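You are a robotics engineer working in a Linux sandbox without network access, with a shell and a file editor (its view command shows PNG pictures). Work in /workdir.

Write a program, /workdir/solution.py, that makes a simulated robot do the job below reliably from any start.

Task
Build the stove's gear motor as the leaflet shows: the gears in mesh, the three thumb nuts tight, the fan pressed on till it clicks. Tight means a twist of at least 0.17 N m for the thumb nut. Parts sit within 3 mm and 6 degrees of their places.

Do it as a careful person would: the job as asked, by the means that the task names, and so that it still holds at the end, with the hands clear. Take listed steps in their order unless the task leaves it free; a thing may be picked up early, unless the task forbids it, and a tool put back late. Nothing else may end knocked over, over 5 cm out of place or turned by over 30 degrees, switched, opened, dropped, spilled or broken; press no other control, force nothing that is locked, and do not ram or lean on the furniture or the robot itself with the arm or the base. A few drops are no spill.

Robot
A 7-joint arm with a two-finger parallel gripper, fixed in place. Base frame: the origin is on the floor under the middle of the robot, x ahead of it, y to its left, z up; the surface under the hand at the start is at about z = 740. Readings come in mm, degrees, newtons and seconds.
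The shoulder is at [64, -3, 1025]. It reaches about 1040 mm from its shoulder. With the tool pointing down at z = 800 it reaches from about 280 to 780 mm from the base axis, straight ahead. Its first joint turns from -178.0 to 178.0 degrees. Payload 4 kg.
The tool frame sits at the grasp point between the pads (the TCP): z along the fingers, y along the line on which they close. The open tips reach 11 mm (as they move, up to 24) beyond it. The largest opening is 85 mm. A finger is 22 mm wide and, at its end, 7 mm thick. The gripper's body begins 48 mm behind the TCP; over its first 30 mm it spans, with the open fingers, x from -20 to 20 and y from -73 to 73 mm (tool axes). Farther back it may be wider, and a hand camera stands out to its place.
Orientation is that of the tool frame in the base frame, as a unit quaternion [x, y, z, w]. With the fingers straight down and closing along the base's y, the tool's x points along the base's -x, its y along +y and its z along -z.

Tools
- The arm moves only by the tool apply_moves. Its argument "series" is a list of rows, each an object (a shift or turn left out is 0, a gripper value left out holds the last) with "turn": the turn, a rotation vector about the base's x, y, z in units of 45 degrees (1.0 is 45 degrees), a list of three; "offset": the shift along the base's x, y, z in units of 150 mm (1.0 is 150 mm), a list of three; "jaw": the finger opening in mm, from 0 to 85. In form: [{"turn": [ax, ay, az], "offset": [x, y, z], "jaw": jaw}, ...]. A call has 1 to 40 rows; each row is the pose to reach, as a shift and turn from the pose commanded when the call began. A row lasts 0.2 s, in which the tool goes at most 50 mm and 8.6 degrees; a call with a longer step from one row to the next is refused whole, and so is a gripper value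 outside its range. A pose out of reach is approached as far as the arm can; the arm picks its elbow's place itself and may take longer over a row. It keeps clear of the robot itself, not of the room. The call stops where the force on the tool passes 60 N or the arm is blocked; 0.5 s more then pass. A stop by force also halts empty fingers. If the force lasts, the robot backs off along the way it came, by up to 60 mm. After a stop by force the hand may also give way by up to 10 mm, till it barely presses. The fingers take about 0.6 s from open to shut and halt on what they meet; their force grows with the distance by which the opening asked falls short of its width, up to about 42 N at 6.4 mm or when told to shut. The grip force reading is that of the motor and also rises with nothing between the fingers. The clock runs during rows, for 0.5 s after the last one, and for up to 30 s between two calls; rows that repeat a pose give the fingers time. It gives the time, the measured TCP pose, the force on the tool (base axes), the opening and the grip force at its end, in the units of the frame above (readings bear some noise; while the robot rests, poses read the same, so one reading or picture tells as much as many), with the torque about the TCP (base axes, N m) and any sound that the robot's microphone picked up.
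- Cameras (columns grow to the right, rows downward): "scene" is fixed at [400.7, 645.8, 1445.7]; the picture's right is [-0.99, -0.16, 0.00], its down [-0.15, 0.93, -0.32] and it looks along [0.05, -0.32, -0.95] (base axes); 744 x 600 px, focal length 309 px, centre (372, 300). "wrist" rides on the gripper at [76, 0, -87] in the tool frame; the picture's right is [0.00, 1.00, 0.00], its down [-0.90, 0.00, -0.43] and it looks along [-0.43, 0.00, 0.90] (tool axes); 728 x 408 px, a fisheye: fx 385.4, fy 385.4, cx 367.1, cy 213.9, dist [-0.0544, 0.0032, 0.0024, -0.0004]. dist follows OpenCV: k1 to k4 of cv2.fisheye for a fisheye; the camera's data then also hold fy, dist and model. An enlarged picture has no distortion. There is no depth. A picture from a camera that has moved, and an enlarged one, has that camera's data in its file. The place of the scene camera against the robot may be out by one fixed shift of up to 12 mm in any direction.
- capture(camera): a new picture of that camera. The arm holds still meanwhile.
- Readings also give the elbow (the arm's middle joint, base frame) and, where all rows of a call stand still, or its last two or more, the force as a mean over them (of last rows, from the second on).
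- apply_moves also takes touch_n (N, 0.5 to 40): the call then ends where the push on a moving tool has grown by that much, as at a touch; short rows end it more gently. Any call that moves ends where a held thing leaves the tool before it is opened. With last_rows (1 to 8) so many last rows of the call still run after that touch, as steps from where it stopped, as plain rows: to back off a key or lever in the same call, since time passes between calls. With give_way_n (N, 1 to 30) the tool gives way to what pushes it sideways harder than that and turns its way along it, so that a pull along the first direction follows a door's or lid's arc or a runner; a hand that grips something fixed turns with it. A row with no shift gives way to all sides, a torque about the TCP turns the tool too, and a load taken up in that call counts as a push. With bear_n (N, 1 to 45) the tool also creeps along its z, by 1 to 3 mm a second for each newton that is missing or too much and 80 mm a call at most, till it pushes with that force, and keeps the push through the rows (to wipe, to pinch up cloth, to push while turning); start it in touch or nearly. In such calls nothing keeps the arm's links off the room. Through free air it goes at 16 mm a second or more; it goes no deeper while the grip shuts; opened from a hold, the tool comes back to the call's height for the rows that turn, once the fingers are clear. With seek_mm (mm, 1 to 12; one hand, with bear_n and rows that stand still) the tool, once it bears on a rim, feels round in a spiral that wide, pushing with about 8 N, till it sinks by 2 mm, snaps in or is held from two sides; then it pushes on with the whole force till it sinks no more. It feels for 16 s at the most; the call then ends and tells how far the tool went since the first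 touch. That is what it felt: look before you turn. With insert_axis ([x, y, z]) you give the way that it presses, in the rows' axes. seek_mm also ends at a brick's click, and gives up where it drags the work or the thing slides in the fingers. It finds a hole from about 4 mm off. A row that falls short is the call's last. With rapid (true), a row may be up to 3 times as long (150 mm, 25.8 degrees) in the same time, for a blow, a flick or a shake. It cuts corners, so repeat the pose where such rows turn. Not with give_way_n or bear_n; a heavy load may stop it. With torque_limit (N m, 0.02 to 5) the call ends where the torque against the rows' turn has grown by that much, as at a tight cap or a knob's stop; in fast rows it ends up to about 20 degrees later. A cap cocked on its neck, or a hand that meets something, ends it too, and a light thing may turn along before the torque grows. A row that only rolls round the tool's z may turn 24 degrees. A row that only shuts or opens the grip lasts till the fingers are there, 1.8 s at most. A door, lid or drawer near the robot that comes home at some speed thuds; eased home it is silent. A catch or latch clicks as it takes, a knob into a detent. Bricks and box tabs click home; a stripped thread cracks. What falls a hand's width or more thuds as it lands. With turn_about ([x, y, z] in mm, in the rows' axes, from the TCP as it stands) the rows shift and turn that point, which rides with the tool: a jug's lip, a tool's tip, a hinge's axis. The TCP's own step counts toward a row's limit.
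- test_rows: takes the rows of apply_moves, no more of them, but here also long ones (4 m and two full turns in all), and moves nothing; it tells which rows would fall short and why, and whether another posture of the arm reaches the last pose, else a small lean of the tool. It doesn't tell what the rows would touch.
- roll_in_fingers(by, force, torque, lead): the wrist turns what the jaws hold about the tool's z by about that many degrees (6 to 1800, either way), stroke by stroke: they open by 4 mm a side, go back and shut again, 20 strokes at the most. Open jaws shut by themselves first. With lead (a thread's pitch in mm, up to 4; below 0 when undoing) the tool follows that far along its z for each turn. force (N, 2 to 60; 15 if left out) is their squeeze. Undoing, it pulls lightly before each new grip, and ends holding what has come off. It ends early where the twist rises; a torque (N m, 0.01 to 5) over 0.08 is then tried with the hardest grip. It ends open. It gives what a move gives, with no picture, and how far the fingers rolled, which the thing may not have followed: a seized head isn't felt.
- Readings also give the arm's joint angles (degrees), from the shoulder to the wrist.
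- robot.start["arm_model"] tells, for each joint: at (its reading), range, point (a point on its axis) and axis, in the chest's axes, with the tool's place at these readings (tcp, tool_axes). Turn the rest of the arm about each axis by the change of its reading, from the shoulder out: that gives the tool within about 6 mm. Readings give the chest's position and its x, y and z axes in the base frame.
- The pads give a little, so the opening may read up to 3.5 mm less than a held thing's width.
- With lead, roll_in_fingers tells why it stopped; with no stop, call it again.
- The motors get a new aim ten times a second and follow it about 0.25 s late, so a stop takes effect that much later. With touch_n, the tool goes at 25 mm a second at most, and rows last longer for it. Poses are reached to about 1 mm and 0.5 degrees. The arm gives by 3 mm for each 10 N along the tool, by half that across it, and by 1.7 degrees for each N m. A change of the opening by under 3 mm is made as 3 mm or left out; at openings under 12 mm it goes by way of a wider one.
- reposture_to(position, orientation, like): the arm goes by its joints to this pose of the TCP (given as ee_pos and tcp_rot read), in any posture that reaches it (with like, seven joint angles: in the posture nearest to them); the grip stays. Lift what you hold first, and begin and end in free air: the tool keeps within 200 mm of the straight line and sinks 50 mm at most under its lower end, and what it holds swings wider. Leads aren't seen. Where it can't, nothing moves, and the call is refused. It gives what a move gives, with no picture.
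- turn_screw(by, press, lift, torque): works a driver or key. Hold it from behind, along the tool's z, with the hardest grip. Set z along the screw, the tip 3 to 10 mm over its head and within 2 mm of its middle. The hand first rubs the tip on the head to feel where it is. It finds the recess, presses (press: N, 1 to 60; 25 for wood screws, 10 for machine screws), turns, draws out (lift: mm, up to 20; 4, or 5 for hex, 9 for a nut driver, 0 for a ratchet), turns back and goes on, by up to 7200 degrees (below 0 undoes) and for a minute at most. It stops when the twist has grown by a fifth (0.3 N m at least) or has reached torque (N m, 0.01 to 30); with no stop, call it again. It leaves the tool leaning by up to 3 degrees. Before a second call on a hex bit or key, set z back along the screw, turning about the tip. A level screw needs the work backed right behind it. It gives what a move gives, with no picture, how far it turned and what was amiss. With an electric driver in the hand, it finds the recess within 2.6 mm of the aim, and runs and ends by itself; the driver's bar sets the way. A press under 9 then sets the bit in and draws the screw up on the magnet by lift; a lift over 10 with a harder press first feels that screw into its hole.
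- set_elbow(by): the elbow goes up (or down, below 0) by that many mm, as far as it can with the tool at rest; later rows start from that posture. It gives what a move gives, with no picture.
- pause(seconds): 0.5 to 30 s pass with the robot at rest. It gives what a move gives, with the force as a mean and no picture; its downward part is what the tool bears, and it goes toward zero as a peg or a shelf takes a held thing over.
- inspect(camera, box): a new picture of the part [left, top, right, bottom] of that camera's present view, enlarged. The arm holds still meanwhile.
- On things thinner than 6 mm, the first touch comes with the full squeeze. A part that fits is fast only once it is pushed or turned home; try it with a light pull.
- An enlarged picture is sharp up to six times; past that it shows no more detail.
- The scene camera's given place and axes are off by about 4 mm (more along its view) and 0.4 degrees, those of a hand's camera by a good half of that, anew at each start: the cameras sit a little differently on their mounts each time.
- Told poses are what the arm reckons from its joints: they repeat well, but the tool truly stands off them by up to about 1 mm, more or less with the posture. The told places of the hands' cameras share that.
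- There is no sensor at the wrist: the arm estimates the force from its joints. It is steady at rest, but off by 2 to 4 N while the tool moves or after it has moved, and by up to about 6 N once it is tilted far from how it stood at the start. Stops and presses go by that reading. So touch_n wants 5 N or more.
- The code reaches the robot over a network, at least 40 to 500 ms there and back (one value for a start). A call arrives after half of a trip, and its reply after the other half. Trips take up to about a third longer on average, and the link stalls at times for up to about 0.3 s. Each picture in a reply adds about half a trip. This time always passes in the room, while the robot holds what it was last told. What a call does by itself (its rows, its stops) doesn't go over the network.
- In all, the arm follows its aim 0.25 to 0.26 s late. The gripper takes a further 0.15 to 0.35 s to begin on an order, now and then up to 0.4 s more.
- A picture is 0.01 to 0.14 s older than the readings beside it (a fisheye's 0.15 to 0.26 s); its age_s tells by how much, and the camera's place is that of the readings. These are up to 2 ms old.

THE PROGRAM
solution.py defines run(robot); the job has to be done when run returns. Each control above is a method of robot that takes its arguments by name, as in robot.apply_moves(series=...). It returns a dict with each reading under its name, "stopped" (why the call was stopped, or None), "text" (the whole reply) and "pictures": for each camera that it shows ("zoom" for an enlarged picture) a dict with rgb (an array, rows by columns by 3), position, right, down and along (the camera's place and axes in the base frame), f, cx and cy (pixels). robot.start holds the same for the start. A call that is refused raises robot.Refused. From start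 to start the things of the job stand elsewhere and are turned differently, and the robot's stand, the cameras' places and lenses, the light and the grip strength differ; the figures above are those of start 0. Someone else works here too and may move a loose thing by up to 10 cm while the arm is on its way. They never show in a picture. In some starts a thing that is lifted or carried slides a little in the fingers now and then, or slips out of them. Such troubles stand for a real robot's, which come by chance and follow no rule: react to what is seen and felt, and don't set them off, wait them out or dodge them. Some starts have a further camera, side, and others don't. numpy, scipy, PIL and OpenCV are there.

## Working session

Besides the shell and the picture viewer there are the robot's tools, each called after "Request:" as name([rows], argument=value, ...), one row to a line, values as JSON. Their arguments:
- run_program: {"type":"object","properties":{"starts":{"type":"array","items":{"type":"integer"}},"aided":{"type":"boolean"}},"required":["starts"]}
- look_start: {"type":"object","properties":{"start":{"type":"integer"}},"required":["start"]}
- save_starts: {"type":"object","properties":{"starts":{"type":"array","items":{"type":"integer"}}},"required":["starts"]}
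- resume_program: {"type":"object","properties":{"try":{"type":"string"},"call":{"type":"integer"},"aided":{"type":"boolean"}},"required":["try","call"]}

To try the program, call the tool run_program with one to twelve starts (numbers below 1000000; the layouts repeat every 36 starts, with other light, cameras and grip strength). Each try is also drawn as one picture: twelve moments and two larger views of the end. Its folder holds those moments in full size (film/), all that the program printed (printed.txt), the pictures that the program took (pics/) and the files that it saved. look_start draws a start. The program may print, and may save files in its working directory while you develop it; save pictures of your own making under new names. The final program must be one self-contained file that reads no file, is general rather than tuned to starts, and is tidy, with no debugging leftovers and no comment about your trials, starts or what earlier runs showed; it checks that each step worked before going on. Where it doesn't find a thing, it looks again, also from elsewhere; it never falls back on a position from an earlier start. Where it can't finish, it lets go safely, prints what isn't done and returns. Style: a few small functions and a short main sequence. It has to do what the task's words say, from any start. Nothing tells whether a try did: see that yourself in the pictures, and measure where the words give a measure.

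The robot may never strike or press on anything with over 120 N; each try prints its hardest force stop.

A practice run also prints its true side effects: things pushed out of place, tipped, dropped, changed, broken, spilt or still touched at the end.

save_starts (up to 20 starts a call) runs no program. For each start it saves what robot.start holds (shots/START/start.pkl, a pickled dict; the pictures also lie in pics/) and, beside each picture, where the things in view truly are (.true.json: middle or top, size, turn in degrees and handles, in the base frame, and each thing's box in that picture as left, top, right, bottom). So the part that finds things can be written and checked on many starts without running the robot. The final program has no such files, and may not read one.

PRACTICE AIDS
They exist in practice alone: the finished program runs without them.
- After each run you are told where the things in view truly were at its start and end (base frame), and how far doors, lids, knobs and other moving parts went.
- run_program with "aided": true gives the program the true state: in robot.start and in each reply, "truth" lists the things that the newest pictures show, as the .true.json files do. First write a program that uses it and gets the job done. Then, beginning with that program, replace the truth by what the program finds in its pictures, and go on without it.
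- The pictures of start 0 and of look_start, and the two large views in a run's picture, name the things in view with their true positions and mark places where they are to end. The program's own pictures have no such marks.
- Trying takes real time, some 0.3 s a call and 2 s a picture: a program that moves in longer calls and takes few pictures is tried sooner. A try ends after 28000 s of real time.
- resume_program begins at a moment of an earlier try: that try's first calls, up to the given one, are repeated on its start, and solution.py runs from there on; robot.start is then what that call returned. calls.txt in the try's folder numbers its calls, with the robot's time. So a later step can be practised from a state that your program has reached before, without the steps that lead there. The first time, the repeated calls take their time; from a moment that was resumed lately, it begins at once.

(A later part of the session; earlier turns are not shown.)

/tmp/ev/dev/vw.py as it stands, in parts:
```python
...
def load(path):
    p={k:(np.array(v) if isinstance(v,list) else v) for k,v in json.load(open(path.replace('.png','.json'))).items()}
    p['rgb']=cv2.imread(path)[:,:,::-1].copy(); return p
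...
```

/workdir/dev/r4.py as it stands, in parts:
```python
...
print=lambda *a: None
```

```bash
cd /workdir; cat src/80_job.py
```

```text
# ---------------------------------------------------------------- the bench

class Part:
    """A part, its pose, the pictures in which it was found there and how well it fitted them."""

    def __init__(self, kind, pose, views=(), share=1.0, weight=0.0):
        self.kind, self.pose, self.views, self.share, self.weight = kind, pose, list(views), share, weight

    @property
    def middle(self):
        return carry(self.pose, self.kind.middle)

    @property
    def doubtful(self):
        """Whether it has been seen only from afar, and fitted badly or does not stand upright."""
        far = all(np.linalg.norm(view.eye - self.middle) > 350 for view in self.views)
        return far and (self.share < SURE + 0.04 or tilt(self.pose) > 12)


class Bench:
    """What is known to stand where."""

    def __init__(self, base):
        self.base, self.front, self.fixtures, self.loose, self.fitted, self.slant = base, 0, [], [], [], 0

    def parts(self, but=None):
        return [(part.kind.shape, part.pose) for part in self.fitted + self.loose if part is not but]

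    def things(self, but=None):
        return [(BASE, self.base), (PLINTH, self.base), *self.fixtures, *self.parts(but)]

    def missing(self):
        kinds = [step.kind for step in STEPS]
        for part in self.fitted + self.loose:
            kinds.remove(part.kind)
        return kinds

    def grid(self):
        """Points all over the table, about as high as the parts' middles."""
        return carry(self.base, lattice((-620, 700), (8 - self.front, 330), 2)) * (1, 1, 0) + Z * (TABLE + 16)

    def before_leaflet(self, points):
        local = carry(LEAFLET_LEAN @ inverse(self.fixtures[-1][1]), points)
        return (abs(local[..., 0]) > 235 + 0.4 * local[..., 1]) | (local[..., 1] < -8)

    def free_spots(self, part):
        """Roomy level places within easy reach, and not far from the part."""
        flat = carry(self.base, lattice((-420, 500), (70 - self.front, 130), 20)).reshape(-1, 3) * (1, 1, 0)
        flat = flat[abs(np.linalg.norm(flat[:, :2] - SHOULDER[:2], axis=1) - 500) < 140]
        ring, spots = np.array(circle(min(part.kind.size / 2 + 8, 70), 0)), []

        def room(points):
            return np.min([shape.distance(carry(inverse(pose), points)) for shape, pose in self.things(part)], 0)

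        for level in (TABLE, BOARD):
            rims = (flat[:, None] + ring + Z * level).reshape(-1, 3)
            clear = room(rims + Z * 3).reshape(len(flat), -1).min(1) > 2
            borne = (room(rims - Z).reshape(len(flat), -1).max(1) < 0) | (level == TABLE)
            spots += [(-min(room(spot[None] + Z * 60)[0], 80), *spot) for spot in flat[clear & borne] + Z * level
                      if room(np.vstack([ring / 2, 0 * Z]) + spot + Z * 3).min() > 2]
        best = []
        for _, *spot in sorted(spots, key=lambda s: s[0] + np.linalg.norm(s[1:] - part.middle) / 10):
            if len(best) < 4 and all(np.linalg.norm(np.subtract(spot, other)) > 60 for other in best):
                best.append(spot)
        return best

    def lift_needed(self, jaws, part=None, held=None, ceiling=TABLE + 105):
        """A function that tells how much too low a tool pose is for travelling, with a part held at that pose in it."""
        loads = [(gripper(*map(round, jaws)), np.eye(4))] + ([] if part is None else [(part.kind.shape, held)])
        things = self.things(part)

        def needed(tool):
            lift = max(0, *(ceiling - carry(tool @ at, shape.hull)[:, 2].min() for shape, at in loads))
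            while lift < 300 and any(clearance(shape, moved(tool, Z * lift) @ at, things) < 13 for shape, at in loads):
                lift += 8
            return lift
        return needed


def look(arm, bench, point, direction, distance, half, ceiling=TABLE + 105, liking=lambda pose: 0):
    """A picture of the point from that direction, or from as near to it as the arm can reach."""
    outward, too_low = unit((point - SHOULDER) * (1, 1, 0)), bench.lift_needed((arm.jaw, 85), ceiling=ceiling)
    poses = (pose for back in sorted(np.arange(-1.2, 1.2, 0.1), key=abs)
             for pose in sorted(viewpoints(point, unit(unit(direction) + back * outward), distance),
                                key=lambda pose: abs(posture(pose)[6]) / 400 + pose[2, 2] - liking(pose))[:4])
    for pose in itertools.islice((pose for pose in poses if too_low(pose) == 0), 2):
        with contextlib.suppress(Trouble):
            arm.travel(pose, too_low, 85)
            return [arm.picture(point, half)]
    return []


def unfold(arm, azimuth):
    """Brings the arm, elbow up, into the posture that all later moves start from."""
    home = moved(turn(Z * azimuth) @ TOOL_DOWN, SHOULDER * (1, 1, 0) + heading(azimuth) * 430 + Z * 1040)
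    with contextlib.suppress(Trouble):
        arm.call("reposture_to", position=home[:3, 3].tolist(), like=posture(home).tolist(),
                 orientation=Rotation.from_matrix(home[:3, :3]).as_quat().tolist())


def find_base(arm):
    """Finds the base, by the scene camera or else by looking round, and on it the hand camera's seat."""
    score, spotted = spot_base(View(arm.robot.start["pictures"]["scene"]))
    guesses = [spotted] * 2 * int(score > 0.2) + [turn(Z * azimuth) @ shift(560, 0, PLATE) for azimuth in (0, 40, 80, -40, -80)]
    unfold(arm, bearing(guesses[0][:3, 3] - SHOULDER))
    for guess in guesses:
        for overview in look(arm, Bench(guess), guess[:3, 3], Z, 420, 220, TABLE + 200):
            score, rough = spot_base(overview)
            if score > 0.45:
                middle, azimuth = carry(rough, (BASE_MIDDLE, 0, 30)), bearing(rough[:3, 3] - SHOULDER)
                views = [view for round_by, elevation in ((0, 72), (100, 55), (-100, 55), (165, 50))
                         for view in look(arm, Bench(rough), middle, heading(azimuth + round_by, elevation), 305, 115, TABLE + 170)]
                base, mount = calibrate(views, rough)
                note('cal', views)  #dev
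                log('cal', score, base[:3, 3], mount[:3, 3], Fit(views, BASE, base, base, [0.01] * 6).shares)  #dev
                if Fit(views, BASE, base, base, [0.01] * 6).share > 0.6:
                    arm.mount = mount
                    return Bench(base)
    raise Trouble("the base is not to be seen")


def survey(arm, bench):
    """Pictures of the whole table, each piece from two opposite sides; other sides the next time."""
    along, across = bench.base[:3, 0], bench.base[:3, 1]
    spots = [carry(bench.base, (BASE_MIDDLE + x * way, y, -12)) for y, way in ((-135, 1), (100, -1)) for x in (-400, -135, 135, 400)]
    aslant = 0.34 * heading(bearing(along) + bench.slant)
    bench.slant += 50
    return [view for spot in spots for side in (-1, 1)
            for view in look(arm, bench, spot, Z + side * aslant, 400, 165, TABLE + 185,
                             lambda pose: 9 * pose[:3, 1] @ along - 9 * abs(pose[:3, 1] @ across))]


def look_round(arm, bench, point, distance):
    """Pictures from three sides of what lies under the point; other sides the next time."""
    over_base = PLINTH.distance(carry(inverse(bench.base), point)[None] * (1, 1, 0))[0] < 30
    spot = np.r_[point[:2], PLATE + 50 if over_base else BOARD]
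    bench.slant += 50
    return [view for side in (0, 120, 240)
            for view in look(arm, bench, spot, heading(bench.slant + side, 66), distance, 0.42 * distance, spot[2] + 105)]


def take_stock(bench, views):
    """Brings the list of loose parts into line with the pictures."""
    note('again', views)  #dev
    for part in list(bench.loose):
        near = [view for view in best_views(views, part.middle) if view.shows(carry(part.pose, part.kind.shape.hull)).all()]
        if len(near) > 1:
            fit = refit(bench, part, near)
            if fit.share < 0.4 or part.kind.apart(fit.pose, part.pose) > 5:
                log(' gone', part.kind.name, fit.share, part.kind.apart(fit.pose, part.pose))  #dev
                bench.loose.remove(part)
    n = len(bench.loose)  #dev
    if len(views) > 1:
        find_parts(bench, views)
    for part in bench.loose[n:]: log(' found', part.kind.name, part.share, 'at', part.middle, 'tilt', tilt(part.pose), truly(part))  #dev


def look_for(arm, bench, kind, point):
    """Looks close by that point, then farther round, then all over the table, till no part of that kind is missing."""
    for distance in (270, 420, None, None):
        if kind in bench.missing():
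            take_stock(bench, look_round(arm, bench, point, distance) if distance else survey(arm, bench))


def look_again(arm, bench, part):
    bench.loose.remove(part)
    look_for(arm, bench, part.kind, part.middle)


def settle_doubts(arm, bench):
    for _ in range(10):
        for part in [part for part in bench.loose if part.doubtful][:1]:
            log(' doubt', part.kind.name)  #dev
            look_again(arm, bench, part)


# ---------------------------------------------------------------- handling

def refit(bench, part, views):
    """The part's fit to the pictures, led by the first; one that stands on a level surface is held to it."""
    views, shape, about = [view.behind(bench.things(part)) for view in views], part.kind.shape, shift(*part.middle)
    first = max((Fit(views[:1], shape, pose, about, (3, 3, 0.7, 3, 3, 4), narrowing(reach))
                 for pose in part.kind.phases(part.pose) for reach in (2, 6)), key=lambda fit: fit.share)
    free = Fit(views, shape, first.pose, about, (2, 2, 1, 3, 3, 3), lead=True)
    level = min(LEVELS, key=lambda z: abs(z - free.pose[2, 3]))
    if tilt(free.pose) > 4 or abs(level - free.pose[2, 3]) > 2.5:
        return free
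    upright = stood_up(part.kind, free.pose, level)
    held_to = Fit(views, shape, upright, upright, (3, 3, 0.01, 0.01, 0.01, 3), lead=True)
    return held_to if held_to.share > 0.9 * free.share else free


def pick(arm, bench, part, grip, tool):
    """Takes the part; returns its pose in the tool frame."""
    kind, opening = part.kind, grip.width + SPARE
    tips = carry(tool, (0, 0, finger_tip(grip.width)))
    back = shift(0, 0, -np.clip((carry(part.pose, kind.shape.hull)[:, 2].max() + 14 - tips[2]) / -tool[2, 2], 25, 55))
    arm.travel(tool @ back, bench.lift_needed((arm.jaw, opening)), opening)
    view = arm.picture(part.middle, kind.size / 2 + 12)
    shot('pick', view, arm, bench, kind=kind.name, pose=part.pose)  #dev
    fit = refit(bench, part, [view] + part.views)
    log('pick', kind.name, 'grip', grip.point, grip.lean, 'share', fit.shares, 'moved', kind.apart(fit.pose, part.pose), 'tilt', angle(fit.pose[:3, 2], Z), 'z', fit.pose[2, 3])  #dev
    if fit.shares[0] < 0.35:
        raise Trouble(f"the {kind.name} is not where it was")
    if kind.period < 180:
        tool = moved(swing(part.pose[:3, 2], fit.pose[:3, 2]) @ moved(tool, -part.middle), carry(fit.pose, kind.middle))
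    else:
        tool = fit.pose @ inverse(part.pose) @ tool
    part.pose, part.views = fit.pose, [view] + part.views[:2]
    if posture(tool) is None or clearance(grip.hand, tool, bench.things(part)) < 0.3:
        raise Trouble(f"the {kind.name} lies otherwise than it seemed")
    arm.go(tool @ back, rest=0)
    if arm.go(tool, mm=5, touch_n=9):
        raise Trouble(f"the fingers met something at the {kind.name}")
    arm.trim(tool, 0.5)
    held = inverse(arm.pose) @ part.pose
    arm.grip(0)
    if not grip.width - 4.5 < arm.jaw < grip.width + 2.5:
        raise Trouble(f"the fingers missed the {kind.name}")
    return moved(held, Y * ((inverse(tool) @ part.pose)[1, 3] - held[1, 3]))


def bring(arm, bench, part, held, goal, high=False):
    """Carries the part, not too fast and as low as is safe, till the tool is at the goal."""
    ceiling = TABLE + (175 if high else 105 if bench.missing() else 35)
    arm.travel(goal, bench.lift_needed((arm.jaw,), part, held, ceiling), mm=28)


def sight(arm, bench, part, held):
    """The part's pose in the tool frame, and the base's pose, as one picture shows them."""
    kind, tool = part.kind, arm.pose
    middle = carry(tool @ held, kind.middle)
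    view = arm.picture(middle - Z * 15, max(65, kind.size / 2 + 10))
    shot('sight', view, arm, bench, kind=kind.name, pose=tool @ held, held=held)  #dev
    pads, spin = tool @ shift(0, 0, finger_tip(arm.jaw) - 6), 0.3 if kind.period >= 180 else 2
    as_taken = Fit([view], kind.shape, tool @ held, pads, (1.5, 1.5, 0.2, 0.3, 0.7, spin))
    slid = max((Fit([view], kind.shape, moved(pads @ turn(Y * swung) @ inverse(pads) @ tool @ held, -Z * sunk), pads, (2, 1.5, 2, 0.7, 3, spin))
                for sunk in (0, 2.5, 5) for swung in (0, -4, 4)), key=lambda fit: fit.share)
    fit = slid if slid.share > as_taken.share + 0.09 else as_taken
    new = inverse(tool) @ fit.pose
    hosts = [(BASE, bench.base)] + [(other.kind.shape, other.pose) for other in bench.fitted]
    pairs = [(view.behind([(kind.shape, fit.pose)] + [other for other in hosts if other is not host]), host[0]) for host in hosts]
    about = shift(*middle)
    x = adjust(pairs, lambda x: [nudged(about, x) @ inverse(about) @ pose for _, pose in hosts],
               (1, 1, 0.05, 0.001, 0.001, 0.02), (2, 1.5, 1, 0.7, 0.5))
    log(' sight', 'share', as_taken.share, slid.share, 'slid', carry(new, kind.middle) - carry(held, kind.middle), turn_between(held, new), 'host', x[[0, 1, 5]])  #dev
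    if fit.share < 0.3:
        raise Trouble(f"the {kind.name} does not show in the fingers")
    return new, nudged(about, x) @ inverse(about) @ bench.base


def let_go(arm):
    arm.grip(arm.jaw + SPARE + 1)
    arm.go(arm.pose @ shift(0, 0, -32), mm=10)


def set_down(arm, bench, part, held, tool, high=False):
    """Sets the part down, by touch, with the tool at about that pose."""
    bring(arm, bench, part, held, moved(tool, Z * 15), high)
    low = min(carry(tool @ held, part.kind.shape.hull)[:, 2].min(), carry(tool, gripper(round(arm.jaw)).hull)[:, 2].min())
    arm.go(moved(tool, Z * 7), mm=5, rest=0)
    r = arm.go(moved(tool, -Z * (low - (TABLE if low < BOARD - 2 else BOARD) + 2)), mm=2, touch_n=7, rest=1)
    part.pose = arm.pose @ held
    log(' set down', part.middle, 'tilt', angle(part.pose[:3, 2], Z), 'off', arm.pose[2, 3] - tool[2, 3], r)  #dev
    let_go(arm)


def seat_for(step, base, pose):
    """The part's seat, turned as nearly as may be like that pose."""
    yaw, period = bearing((inverse(base) @ pose)[:3, 0]), step.kind.period
    return base @ shift(*step.seat) @ turn(Z * (yaw if period < 180 else round(yaw / period) * period))


def insert(arm, bench, part, held, step, tool):
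    """Lowers the part onto its seat; returns the base's pose as seen from there."""
    drop = step.drop
    bring(arm, bench, part, held, moved(seat_for(step, bench.base, tool @ held) @ inverse(held), Z * (drop + 13)))
    for last in (False, True):
        held, base = sight(arm, bench, part, held)
        goal = seat_for(step, base, tool @ held) @ inverse(held)
        for up in (9, 5.5, 2.5):
            if arm.go(moved(goal, Z * (drop + up)), mm=3, rest=1, touch_n=9):
                break
        where(arm, goal, 'above')  #dev
        arm.go(moved(goal, -Z * 3), mm=2.5, touch_n=9, rest=1)
        where(arm, goal, 'lowered')  #dev
        high = arm.pose[2, 3] - goal[2, 3]
        if high < drop - 0.5 or last:
            break
        held = moved(held, goal[2, :3] * -max(0, high - drop))
        arm.go(moved(arm.pose, Z * 13), mm=8)
    work_down(arm, step, held, goal)
    part.pose = arm.pose @ held
    return base


def work_down(arm, step, held, goal):
    """Gets a part that has stopped short on down: turns a gear till its teeth mesh, else feels for the way."""
    twists, forces = [11, 22, -11, -22, 5, -5] * step.meshes, [12, 17, 22]
    while (high := arm.pose[2, 3] - goal[2, 3]) > step.slack:
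        if twists and high < 10:
            twisted = goal @ held @ turn(Z * twists.pop(0)) @ inverse(held)
            arm.go(moved(arm.pose, Z * 3.5), moved(twisted, Z * (high + 3.5)), mm=3, degrees=5, rest=1)
            arm.go(moved(twisted, -Z * 3), mm=2, touch_n=10, rest=1)
            where(arm, goal, 'twisted')  #dev
        elif forces:
            arm.rows([arm.pose] * 10, bear_n=forces.pop(0), seek_mm=2.5, insert_axis=[0, 0, -1])
            where(arm, goal, 'sought')  #dev
        elif high > step.slack + 4:
            raise Trouble(f"the {step.kind.name} did not go down")
        else:
            break


def press_home(arm, bench, part, step, base):
    """Presses on the part's top with the shut fingertips, till it clicks or is down."""
    arm.rows([arm.pose] * 4, bear_n=15)
    let_go(arm)
    tips = Grip((0, 0, part.kind.shape.high[2]), 0, 0, 0)
    _, tool = Mover(bench, part).best_tool(tips, turnings(BUSH, base @ shift(*step.seat)), 40, 0)
    if tool is None:
        raise Trouble(f"there is no room to press the {part.kind.name}")
    arm.travel(moved(tool, Z * 22), bench.lift_needed((arm.jaw, 0), ceiling=TABLE), 0)
    arm.grip(0)
    arm.trim(moved(tool, Z * 15))
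    arm.go(tool, mm=2.5, touch_n=8, rest=1)
    log('  touch', arm.pose[2, 3] - tool[2, 3])  #dev
    for force in (20, 32, 45):
        if not arm.heard:
            arm.rows([arm.pose] * 8, bear_n=force)
            log('  pressed', force, arm.pose[:3, 3] - tool[:3, 3], arm.reply['wrist_force'][2], tail(arm))  #dev
    if not arm.heard:
        arm.go(moved(arm.pose, -Z * 3), mm=1, rest=5)
        log('  pushed', arm.pose[:3, 3] - tool[:3, 3], arm.reply['wrist_force'][2], arm.reply['stopped'], tail(arm))  #dev
    arm.go(moved(arm.pose, Z * 45), mm=10)
    if part.kind is FAN and not arm.heard:
        raise Trouble("the fan did not click")


def tighten(arm, bench, part, step, base):
    """Rolls the nut down its stud till the twist is well over what is asked, then gives it a last firm turn."""
    z = arm.pose[2, 3]  #dev
    for _ in range(5):
        stopped = arm.call("roll_in_fingers", by=1800, lead=1.0, torque=0.27, force=15)["stopped"]
        log('  roll', arm.pose[2, 3] - z, arm.jaw, tail(arm))  #dev
        if stopped:
            break
    if "rose to the torque" not in (stopped or ""):
        raise Trouble("the nut did not come tight")
    arm.grip(0)
    t0 = arm.reply['ft_torque'][2]  #dev
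    arm.go(arm.pose @ turn(Z * 9), degrees=3)
    log('  last turn', t0, arm.reply['ft_torque'][2], arm.reply['grasp_force'])  #dev
    let_go(arm)


def release(arm, *_):
    let_go(arm)


class Step:
    """A part's seat on the base, the height of its foot when it first meets what takes it, and how it is finished off.

    slack is how far above its seat it may stop before that; most_lean, how far the hand may lean.
    """

    def __init__(self, kind, seat, entry, finish=release, slack=3, most_lean=38, meshes=False):
        self.kind, self.seat, self.drop = kind, np.array(seat, float), entry - seat[2]
        self.finish, self.slack, self.most_lean, self.meshes = finish, slack, most_lean, meshes

    def offset(self, bench, part):
        """How far the part is to the side of its seat."""
        return np.linalg.norm((carry(inverse(bench.base) @ part.pose, 0 * Z) - self.seat)[:2])

    def allows(self, grip):
        return abs(grip.lean) <= self.most_lean and not grip.cant and not (grip.aside and self.finish is tighten)


STEPS = [Step(BUSH, (0, 0, 0), 8, press_home, 7.5, 15), Step(OUTPUT, (0, 0, 2), 14.6),
         Step(BRASS, (POSTS[0], 0, 14), 57, meshes=True), Step(NYLON, (POSTS[1], 0, 23), 57, meshes=True),
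         *[Step(SLEEVE, (x, y, 0), top) for x, y, top in STUDS],
         Step(TOP, (0, 0, 51), 102), Step(ROTOR, (MOTOR, 0, 31), 60, meshes=True),
         Step(COIL, (MOTOR, 0, 65), 111), Step(BRIDGE, (MOTOR, 0, 59), 102),
         # The nuts on the bridge come first: they hold the motor's parts down while the third is tightened.
         *[Step(NUT, (x, y, z), top, tighten, top - z - 0.5, 0) for (x, y, top), z in zip(STUDS[::-1], (93.5, 93.5, 59))],
         Step(FAN, (MOTOR, 0, 101.6), 110.4, press_home, 8.3, 15)]


def seen_on_seat(bench, part, step, base, views):
    """The part's best fit on its seat, or anywhere above it where it could have stuck."""
    kind, seat = part.kind, seat_for(step, base, part.pose)
    views = [view.behind(bench.things(part)) for view in views]
    yaws = np.arange(0, kind.period, max(5, kind.period / 6)) if 0 < kind.period < 180 else [0]
    fits = [Fit(views, kind.shape, moved(seat, Z * up) @ turn(Z * yaw), seat, (0.25, 0.25, 3, 0.3, 0.3, 5 if kind.period < 180 else 0.3))
            for up in np.arange(0, step.drop + 2, 3.5) for yaw in yaws]
    return max(fits, key=lambda fit: fit.share)


def check_seated(arm, bench, part, step, base):
    """Looks whether the part sits in its seat, and if so takes it off the list of loose parts."""
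    kind, seat = part.kind, seat_for(step, base, part.pose)
    view = arm.picture(carry(seat, kind.middle), max(45, kind.size / 2 + 12))
    shot('seated', view, arm, bench, kind=kind.name, pose=seat, base=base)  #dev
    fit = seen_on_seat(bench, part, step, base, [view])
    if fit.share < 0.4 or abs(fit.pose[2, 3] - seat[2, 3]) > 2:
        log(' seated?', fit.share, fit.pose[2, 3] - seat[2, 3])  #dev
        base = bench.base
        fit = seen_on_seat(bench, part, step, base, look_round(arm, bench, seat[:3, 3], 270))
    part.pose, part.views = bench.base @ inverse(base) @ fit.pose, []
    log(' seated share', fit.share, 'off', fit.pose[2, 3] - seat[2, 3], truly(part))  #dev
    if fit.share < 0.33 or abs(fit.pose[2, 3] - seat[2, 3]) > 2.2:
        raise Trouble(f"the {kind.name} does not show in its seat")
    bench.loose.remove(part)
    bench.fitted.append(part)


def make_room(arm, bench, part):
    """For a part that cannot be taken: sets a neighbour aside, or else pushes the part itself into the open."""
    def gap(other):
        return other.kind.shape.distance(carry(inverse(other.pose) @ part.pose, part.kind.shape.hull)).min()

    for other in sorted(bench.loose, key=gap):
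        if other is not part and gap(other) < 45 and Mover(bench, other).to_rest():
            log(' in the way', other.kind.name)  #dev
            return attempt(arm, bench, other)
    path = Mover(bench, part).to_push()
    if path is None:
        raise Trouble(f"there is no way to take the {part.kind.name}")
    log(' push', part.kind.name, path[1][:3, 3], path[2][:3, 3])  #dev
    arm.travel(path[0], bench.lift_needed((arm.jaw, 0)), 0)
    if not arm.go(path[1], mm=4, touch_n=9):
        arm.go(path[2], mm=3, touch_n=12)
    part.pose = moved(part.pose, (arm.pose - path[1])[:3, 3] * (1, 1, 0))
    arm.go(arm.pose @ shift(0, 0, -40), mm=10)


def move(arm, bench, part, step):
    """Brings the part to the step's seat; or else, or with no step, to a free place where it can be taken better."""
    mover = Mover(bench, part)
    direct = step and mover.to_seat(step)
    plan = direct or mover.to_rest()
    if plan is None:
        return make_room(arm, bench, part)
    grip, start, end = plan
    held, base = pick(arm, bench, part, grip, start), bench.base
    if part.kind.flips and (end @ held)[2, 2] < 0:
        held = part.kind.flipped(held)
    try:
        if not direct:
            return set_down(arm, bench, part, held, end)
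        if step.finish is release or step.offset(bench, part) > 2.5:
            base = insert(arm, bench, part, held, step, end)
    except Trouble:
        part.pose = arm.pose @ held
        if arm.holds:
            log('  putting back')  #dev
            set_down(arm, bench, part, held, start, high=True)
        raise
    step.finish(arm, bench, part, step, base)
    check_seated(arm, bench, part, step, base)


def attempt(arm, bench, part, step=None):
    """Moves the part, and unless it then sits in its seat, looks where it has got to."""
    try:
        move(arm, bench, part, step)
    except Trouble as trouble:
        log('TROUBLE', trouble, 'jaw', arm.jaw, 'at', arm.pose[:3, 3], 't', arm.reply['time'])  #dev
        print(f"{trouble}; looking again")
        let_go(arm)
    if part in bench.loose and step and step.offset(bench, part) < 25:
        views = look_round(arm, bench, part.middle, 270)
        fit = seen_on_seat(bench, part, step, bench.base, views)
        log(' on seat?', fit.share, fit.pose[2, 3] - PLATE - step.seat[2])  #dev
        if fit.share > 0.45:
            part.pose, part.views, part.share = fit.pose, views, fit.share
            return
    if part in bench.loose:
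        look_again(arm, bench, part)
    settle_doubts(arm, bench)


def clear_site(arm, bench):
    """Sets aside the parts that lie on the base, or so near that the build would hem them in."""
    for _ in range(6):
        near = [part for part in bench.loose if part.kind is not STEPS[0].kind
                and PLINTH.nearest(carry(inverse(bench.base), carry(part.pose, part.kind.shape.hull)) * (1, 1, 0) - Z * 10) < 15]
        near = [part for part in near if Mover(bench, part).to_rest()]
        if not near:
            break
        log('== aside', near[0].kind.name, carry(inverse(bench.base), near[0].middle))  #dev
        attempt(arm, bench, near[0])


def assemble(arm, bench, step):
    """Does one step of the leaflet, in as many attempts as it takes."""
    begin_step(arm, bench, step)  #dev
    done = len(bench.fitted)
    arm.heard.clear()
    for _ in range(15):
        if not any(part.kind is step.kind for part in bench.loose):
            look_for(arm, bench, step.kind, bench.base[:3, 3])
            settle_doubts(arm, bench)
        parts = [part for part in bench.loose if part.kind is step.kind]
        if not parts:
            raise Trouble(f"no {step.kind.name} is to be seen")
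        attempt(arm, bench, min(parts, key=lambda part: step.offset(bench, part) / 1000 - abs(part.pose[2, 2])), step)
        if len(bench.fitted) > done:
            return
    raise Trouble(f"the {step.kind.name} could not be put in")


def run(robot):
    arm, left = Arm(robot), list(STEPS)
    try:
        bench = find_base(arm)
        ARM[:] = arm, bench  #dev
        views = survey(arm, bench)
        bench.fixtures, bench.front = find_fixtures(views, bench.base)
        take_stock(bench, views)
        settle_doubts(arm, bench)
        clear_site(arm, bench)
        while left:
            assemble(arm, bench, left[0])
            left.pop(0)
        print("The gear motor is built.")
    except Trouble as trouble:
        print(f"Stopped: {trouble}. Not done: {', '.join(step.kind.name for step in left)}.")
        log('STOPPED', trouble)  #dev
    with contextlib.suppress(Trouble):
        arm.go(moved(arm.pose, Z * 60))
```

```bash
cd /workdir; cat dev/r3.py; echo ------; cat dev/t33.py; echo -----; cat dev/ds.py; echo ----; cat dev/t8.py; cat dev/bg.sh
```

```text
import pickle, time, traceback, os
N={'flanged bush':BUSH,'output gear':OUTPUT,'brass gear':BRASS,'nylon gear':NYLON,'spacer sleeve':SLEEVE,'top plate':TOP,'motor rotor':ROTOR,'motor coil':COIL,'bearing bridge':BRIDGE,'thumb nut':NUT,'cooling fan':FAN}
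KN={k.name:k for k in N.values()}
LOG=open('log.txt','w'); DATA={}; STATES=[]; ARM=[]; TRUTH={}; CALLS=[0]
class Pile:
    def __init__(s,n): s.f=open(n+'.pile','wb')
    def append(s,x): pickle.dump(x,s.f); s.f.flush()
SHOTS,AGAIN=Pile('shots'),Pile('again')
def log(*a):
    def f(v):
        if isinstance(v,(float,np.floating)): return f'{v:.2f}'
        if isinstance(v,(np.ndarray,list)): return '('+' '.join(f'{x:.1f}' if abs(x)>=1 else f'{x:.2f}' for x in np.ravel(v))+')'
        return str(v).replace('the force on the tool changed by as much as was asked','TOUCH').split('; the commanded')[0].replace('stopped in ','')
    LOG.write(' '.join(map(f,a))+'\n'); LOG.flush()
def tail(arm): return ' | '.join(l for l in arm.reply['text'].split('\n') if l.split(':')[0] not in ('time','ee_pos','tcp_rot','wrist_force','ft_torque','grip_width','grasp_force','joint angles','elbow','chest position','chest axes','mean force','truth') and not l.startswith(('joints allow','stopped in')))
def where(arm, goal, tag):
    log(' ', tag, 'off', turn(Z * bearing(goal[:3, 0]))[:3, :3].T @ (arm.pose[:3, 3] - goal[:3, 3]), 'F', arm.reply['wrist_force'][2], 'jaw', arm.jaw, tail(arm))
def DEBUG(*a): pass
def plain(v):
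    d=dict(v.__dict__); d['screens']=None; d['rgb']=cv2.imencode('.png',v.rgb)[1]; d['original']=None; return d
def state(arm,bench):
    return dict(mount=arm.mount,base=bench.base,front=bench.front,slant=bench.slant,fixtures=[p for _,p in bench.fixtures],loose=[(p.kind.name,p.pose) for p in bench.loose],fitted=[(p.kind.name,p.pose) for p in bench.fitted],time=arm.reply['time'],call=CALLS[0])
def note(tag,views):
    if tag=='cal': DATA['cal']=[plain(v) for v in views]
    else:
        if 'survey' not in DATA: DATA['survey']=[plain(v) for v in views]; DATA['base']=ARM[1].base; pickle.dump(DATA,open('data.pkl','wb')); DATA.update(cal=None,survey=None)
        else: AGAIN.append(dict(views=[plain(v) for v in views],state=state(*ARM),truth=TRUTH.get('now')))
def shot(tag,view,arm,bench,**k):
    SHOTS.append(dict(tag=tag,view=plain(view),jaw=arm.jaw,state=state(arm,bench),truth=TRUTH.get('now'),**k))
def truly(part):
    c=[t for t in (TRUTH.get('now') or [])+(TRUTH.get('all') or []) if N.get(t['name']) is part.kind]
    if not c: return ''
    t=min(c,key=lambda t:np.linalg.norm(part.middle-t['centre'])); d=part.middle-t['centre']
    return f"[err {d[0]:.0f} {d[1]:.0f} {d[2]:.0f} t{t['tilt']}]"
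def begin_step(arm,bench,step):
    arm.rows([arm.pose]); STATES.append(state(arm,bench)); pickle.dump(STATES,open('states.pkl','wb')); log('== step',STEPS.index(step),step.kind.name,'t',arm.reply['time'],'call',CALLS[0])
class Spy:
    def __init__(s,robot): s.r=robot
    def __getattr__(s,n):
        a=getattr(s.r,n)
        if n in('start','Refused'): return a
        def call(**k):
            r=a(**k); CALLS[0]+=1
            if n=='inspect' and r.get('truth'): TRUTH['now']=r['truth']; TRUTH['all']=r['truth']+[t for t in TRUTH.get('all',[])][:60]
            if 'heard' in r['text'] and n!='inspect': log('  HEARD',[l for l in r['text'].split('\n') if 'heard' in l][0])
            return r
        return call
RESUME=None
real_run=run
def resumed(robot):
    robot.start['pictures']={'wrist':pickle.load(open('/workdir/shots/0/start.pkl','rb'))['pictures']['wrist']}
    arm=Arm(robot); S=pickle.load(open(f'/workdir/runs/{RESUME}/states.pkl','rb')); s=min(S,key=lambda s:abs(s['time']-arm.reply['time']))
    arm.mount=s['mount']; b=Bench(s['base']); b.fixtures=list(zip((PEG_BOARD,PARTS_BOARD,LEAFLET),s['fixtures'])); b.front=s['front']; b.slant=s['slant']; CALLS[0]=s['call']
    b.loose=[Part(KN[n],p) for n,p in s['loose']]; b.fitted=[Part(KN[n],p) for n,p in s['fitted']]; ARM[:]=arm,b; DATA['survey']=None
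    for step in STEPS[len(b.fitted):LAST]: assemble(arm,b,step)
LAST=15
def run(robot):
    DATA['truth']=robot.start.get('truth')
    try: (resumed if RESUME else real_run)(Spy(robot))
    except Exception as e:
        log('Error',traceback.format_exc()[-500:].replace('; the commanded','')); print('FAILED',e)
    import resource; log('END cpu',time.process_time(),'MB',resource.getrusage(0).ru_maxrss//1024)
------
"Can every seat be reached in every layout?"
exec(open('dev/ds.py').read())
for s in map(int,sys.argv[1:]):
    _,base=spot_base(View(load(f'shots/{s}/pics/000_scene.png')))
    b=Bench(base); out=[]
    for st in STEPS:
        part=Part(st.kind,b.base@shift(*st.seat)); m=Mover(b,part); seats=turnings(st.kind,part.pose)
        g=next((g for g in grips(st.kind) if st.allows(g) and m.best_tool(g,seats,st.drop+20,0.3)[1] is not None),None)
        if g is None or g.lean: out.append((st.kind.name,g and float(g.lean)))
        if st.finish is press_home and m.best_tool(Grip((0,0,st.kind.shape.high[2]),0,0,0),turnings(BUSH,part.pose),40,0)[1] is None: out.append(('press',st.kind.name))
        b.fitted.append(part)
    print(s,[int(np.linalg.norm((carry(base,p)-SHOULDER)[:2])) for p in STUDS],out,flush=True)
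-----
exec(open('dev/cal.py').read())
for f in sorted(glob.glob('src/[3-9]*.py')): exec(open(f).read())
import pickle,time
cv2.setNumThreads(1)
def log(*a): pass
def note(*a): pass
def truly(*a): pass
def DEBUG(*a): pass
def shot(*a,**k): pass
def mk(d,jaw=85):
    v=View.__new__(View); v.__dict__.update(d); v.rgb=cv2.imdecode(d['rgb'],1); v.original=v; v.told=frame(v.told[:3,:3],(v.tool@CAMERA)[:3,3]); v.screens=[(Shape(blocks=fingers(jaw),pitch=50),v.tool)]; return v
def dataset(run,fresh=False):
    D=pickle.load(open(f'runs/{run}/data.pkl','rb'))
    D['cal']=[mk(v) for v in D['cal']]; D['survey']=[mk(v) for v in D['survey']]
    if os.path.exists(f'runs/{run}/cal3.pkl') and not fresh: D['base'],D['mount']=pickle.load(open(f'runs/{run}/cal3.pkl','rb'))
    else:
        for v in D['cal']: v.pose=v.told
        D['base'],D['mount']=calibrate(D['cal'],spot_base(D['cal'][0])[1]); pickle.dump((D['base'],D['mount']),open(f'runs/{run}/cal3.pkl','wb'))
    for v in D['survey']+D['cal']: v.pose=v.told@D['mount']
    return D
def pile(run,n):
    if os.path.exists(f'runs/{run}/{n}.pkl'): return pickle.load(open(f'runs/{run}/{n}.pkl','rb'))
    f=open(f'runs/{run}/{n}.pile','rb'); out=[]
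    while f.peek(1): out.append(pickle.load(f))
    return out
def shots(run,mount=None):
    S=pile(run,'shots')
    for s in S:
        s['view']=mk(s['view'],s['jaw']); s['kind']=KN[s['kind']]
        if mount is not None: s['view'].pose=s['view'].told@mount
    return S
def bench_of(s):
    b=Bench(s['base']); b.front=s.get('front',234); b.fixtures=list(zip((PEG_BOARD,PARTS_BOARD,LEAFLET),s['fixtures']))
    b.loose=[Part(KN[n],p) for n,p in s['loose']]; b.fitted=[Part(KN[n],p) for n,p in s['fitted']]; return b
N={'flanged bush':BUSH,'output gear':OUTPUT,'brass gear':BRASS,'nylon gear':NYLON,'spacer sleeve':SLEEVE,'top plate':TOP,'motor rotor':ROTOR,'motor coil':COIL,'bearing bridge':BRIDGE,'thumb nut':NUT,'cooling fan':FAN}
KN={k.name:k for k in N.values()}
SETS=(0,2,4,7,10,13,21,22,27,29,31,35)
np.set_printoptions(precision=2,suppress=True,linewidth=200)
def survey_set(run):
    D=dataset(run); f=f'runs/{run}/fix3.pkl'
    if not os.path.exists(f):
        F,front=find_fixtures(D['survey'],D['base']); pickle.dump(([p for _,p in F],front),open(f,'wb'))
    P,front=pickle.load(open(f,'rb')); b=Bench(D['base']); b.front=front; b.fixtures=list(zip((PEG_BOARD,PARTS_BOARD,LEAFLET),P))
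    D['parts']=[(N[t['name']],np.array(t['centre'],float),t['tilt']) for t in D['truth'] if t['name'] in N]
    return D,b
def right(k,pose,c,tilt):
    tl=angle(pose[:3,2],Z); tl=min(tl,180-tl) if k.flips else tl; tilt=min(tilt,180-tilt) if k.flips else tilt
    return np.linalg.norm(carry(pose,k.middle)-c)<5.5 and abs(tl-tilt)<7
ALL=[os.path.basename(os.path.dirname(f)) for f in sorted(glob.glob('runs/0[1-9][0-9]_*/data.pkl')) if not f.startswith('runs/010')]
----
"full find_parts"
exec(open('dev/ds.py').read())
def DEBUG(spot,part,th): LOG.append((spot,part,th))
runs=ALL[int(sys.argv[1])::2] if sys.argv[1].isdigit() else sys.argv[1].split(',')
for run in runs:
    D,b=survey_set(run); t0=time.time(); LOG=[]
    find_parts(b,D['survey']); found=b.loose
    out=[f'MISS {k.name} t{tl}' for k,c,tl in D['parts'] if not any(f.kind is k and right(k,f.pose,c,tl) for f in found)]
    for f in found:
        m=f.middle; k,c,tl=min(D['parts'],key=lambda p:np.linalg.norm(p[1]-m))
        if k is not f.kind or not right(k,f.pose,c,tl): out.append(f'FALSE {f.kind.name} {f.share:.2f} t{tilt(f.pose):.0f} near {k.name} {np.linalg.norm(c-m):.0f}')
    print(run,len(found),f'{time.time()-t0:.0f}s sp',[sum(t==i for _,_,t in LOG) for i in (0,1)],*out,*[f'low:{f.kind.name} {f.share:.2f}/{f.fit.crosswise:.2f}/{tint_share(f.views,f.kind,f.pose):.1f}' for f in found if f.share<.6 or f.fit.crosswise<.5 or tint_share(f.views,f.kind,f.pose)<.45],
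      *{f'rej:{o.kind.name} {o.share:.2f}/{o.fit.crosswise:.2f}' for sp,o,_ in LOG if o and all(np.linalg.norm(o.middle-f.middle)>6 or f.kind is not o.kind for f in found)},flush=True)
# run an eval on a frozen copy, in the background
rm -rf /tmp/ev; mkdir -p /tmp/ev/view; cp -r dev src /tmp/ev/; ln -sfn /workdir/runs /tmp/ev/runs; ln -sfn /workdir/shots /tmp/ev/shots; cd /tmp/ev; nohup sh dev/par.sh "$@" > /tmp/ev/out.txt 2>&1 &
```

```bash
cd /workdir; python - <<'E'
import pickle,numpy as np
np.set_printoptions(precision=1,suppress=True,linewidth=200)
for s in (0,1,7,23,25,36,39):
    d=pickle.load(open(f'shots/{s}/start.pkl','rb'))
    print(s,d['chest position'],np.round(d['ee_pos']),[np.round(j['point']).tolist() for j in d['arm_model']['joints'][:2]] if 'joints' in d['arm_model'] else list(d['arm_model']))
print(d['arm_model'])
E
grep -h "short by" runs/02*/log.txt | cut -c1-260 | head -20
```

```text
0 [-0.0, 0.1, 1024.8] [ 299.  349. 1054.] ['at', 'range', 'point', 'axis', 'slides', 'tcp', 'tool_axes']
1 [0.1, 0.1, 1024.7] [ 278. -366. 1100.] ['at', 'range', 'point', 'axis', 'slides', 'tcp', 'tool_axes']
7 [0.1, -0.1, 1024.8] [ 345.  151. 1132.] ['at', 'range', 'point', 'axis', 'slides', 'tcp', 'tool_axes']
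23 [0.1, 0.1, 1024.7] [ 457.  -51. 1130.] ['at', 'range', 'point', 'axis', 'slides', 'tcp', 'tool_axes']
25 [-0.1, 0.1, 1025.0] [ 292.  355. 1066.] ['at', 'range', 'point', 'axis', 'slides', 'tcp', 'tool_axes']
36 [-0.1, -0.0, 1024.7] [ 459.   31. 1084.] ['at', 'range', 'point', 'axis', 'slides', 'tcp', 'tool_axes']
39 [0.1, -0.1, 1024.8] [ 134.  351. 1115.] ['at', 'range', 'point', 'axis', 'slides', 'tcp', 'tool_axes']
{'at': [77.81, 6.18, 0.01, 87.24, -0.01, 86.59, 102.23], 'range': [[-175.0, 175.0], [-126.0, 126.0], [-175.0, 175.0], [2.0, 145.0], [-175.0, 175.0], [-117.0, 117.0], [-175.0, 175.0]], 'point': [[60.0, 0.0, -128.4], [65.3, -1.1, 0.0], [76.3, 19.6, 209.2], [74.8, 43.1, 418.3], [112.5, 247.8, 405.9], [134.7, 351.2, 399.6], [134.5, 351.2, 232.1]], 'axis': [[0.0, 0.0, 1.0], [-0.9775, 0.2111, 0.0], [-0.0227, -0.1051, -0.9942], [-0.9774, 0.2112, 0.0], [-0.2109, -0.9757, 0.0596], [-0.9774, 0.2113, 0.0002], [0.0002, 0.0, 1.0]], 'slides': [False, False, False, False, False, False, False], 'tcp': [134.5, 351.2, 90.1], 'tool_axes': [[-1.0, -0.0006, 0.0002], [-0.0006, 1.0, 0.0], [-0.0002, 0.0, -1.0]]}
   short by (0.02 -0.00 17.2) (0.04 0.13 -0.23) joints (25.7 35.3 40.2 102.2 -27.8 52.8 26.9) planned (-0.68 32.9 0.00 102.1 0.11 45.2 0.72) F (0.90 0.50 1.0) 
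   short by (1.3 0.74 18.7) (-0.22 -0.06 -0.32) joints (40.7 62.4 30.9 44.3 -27.9 78.5 12.8) planned (31.1 61.8 0.00 45.2 0.00 73.0 0.61) F (0.10 0.20 1.2) 
   short by (0.62 -0.12 68.5) (-0.43 0.84 0.50) joints (63.7 68.9 50.1 55.6 -5.4 87.8 -113.2) planned (45.7 68.7 0.00 54.5 33.7 88.8 -138.8) F (-0.20 -2.2 2.4) 
   short by (0.68 -0.39 68.5) (-0.44 0.48 0.15) joints (63.6 68.4 49.5 56.2 -4.9 87.1 -112.9) planned (45.7 68.5 0.00 54.8 33.7 88.5 -138.8) F (0.70 -2.9 2.8) 
```

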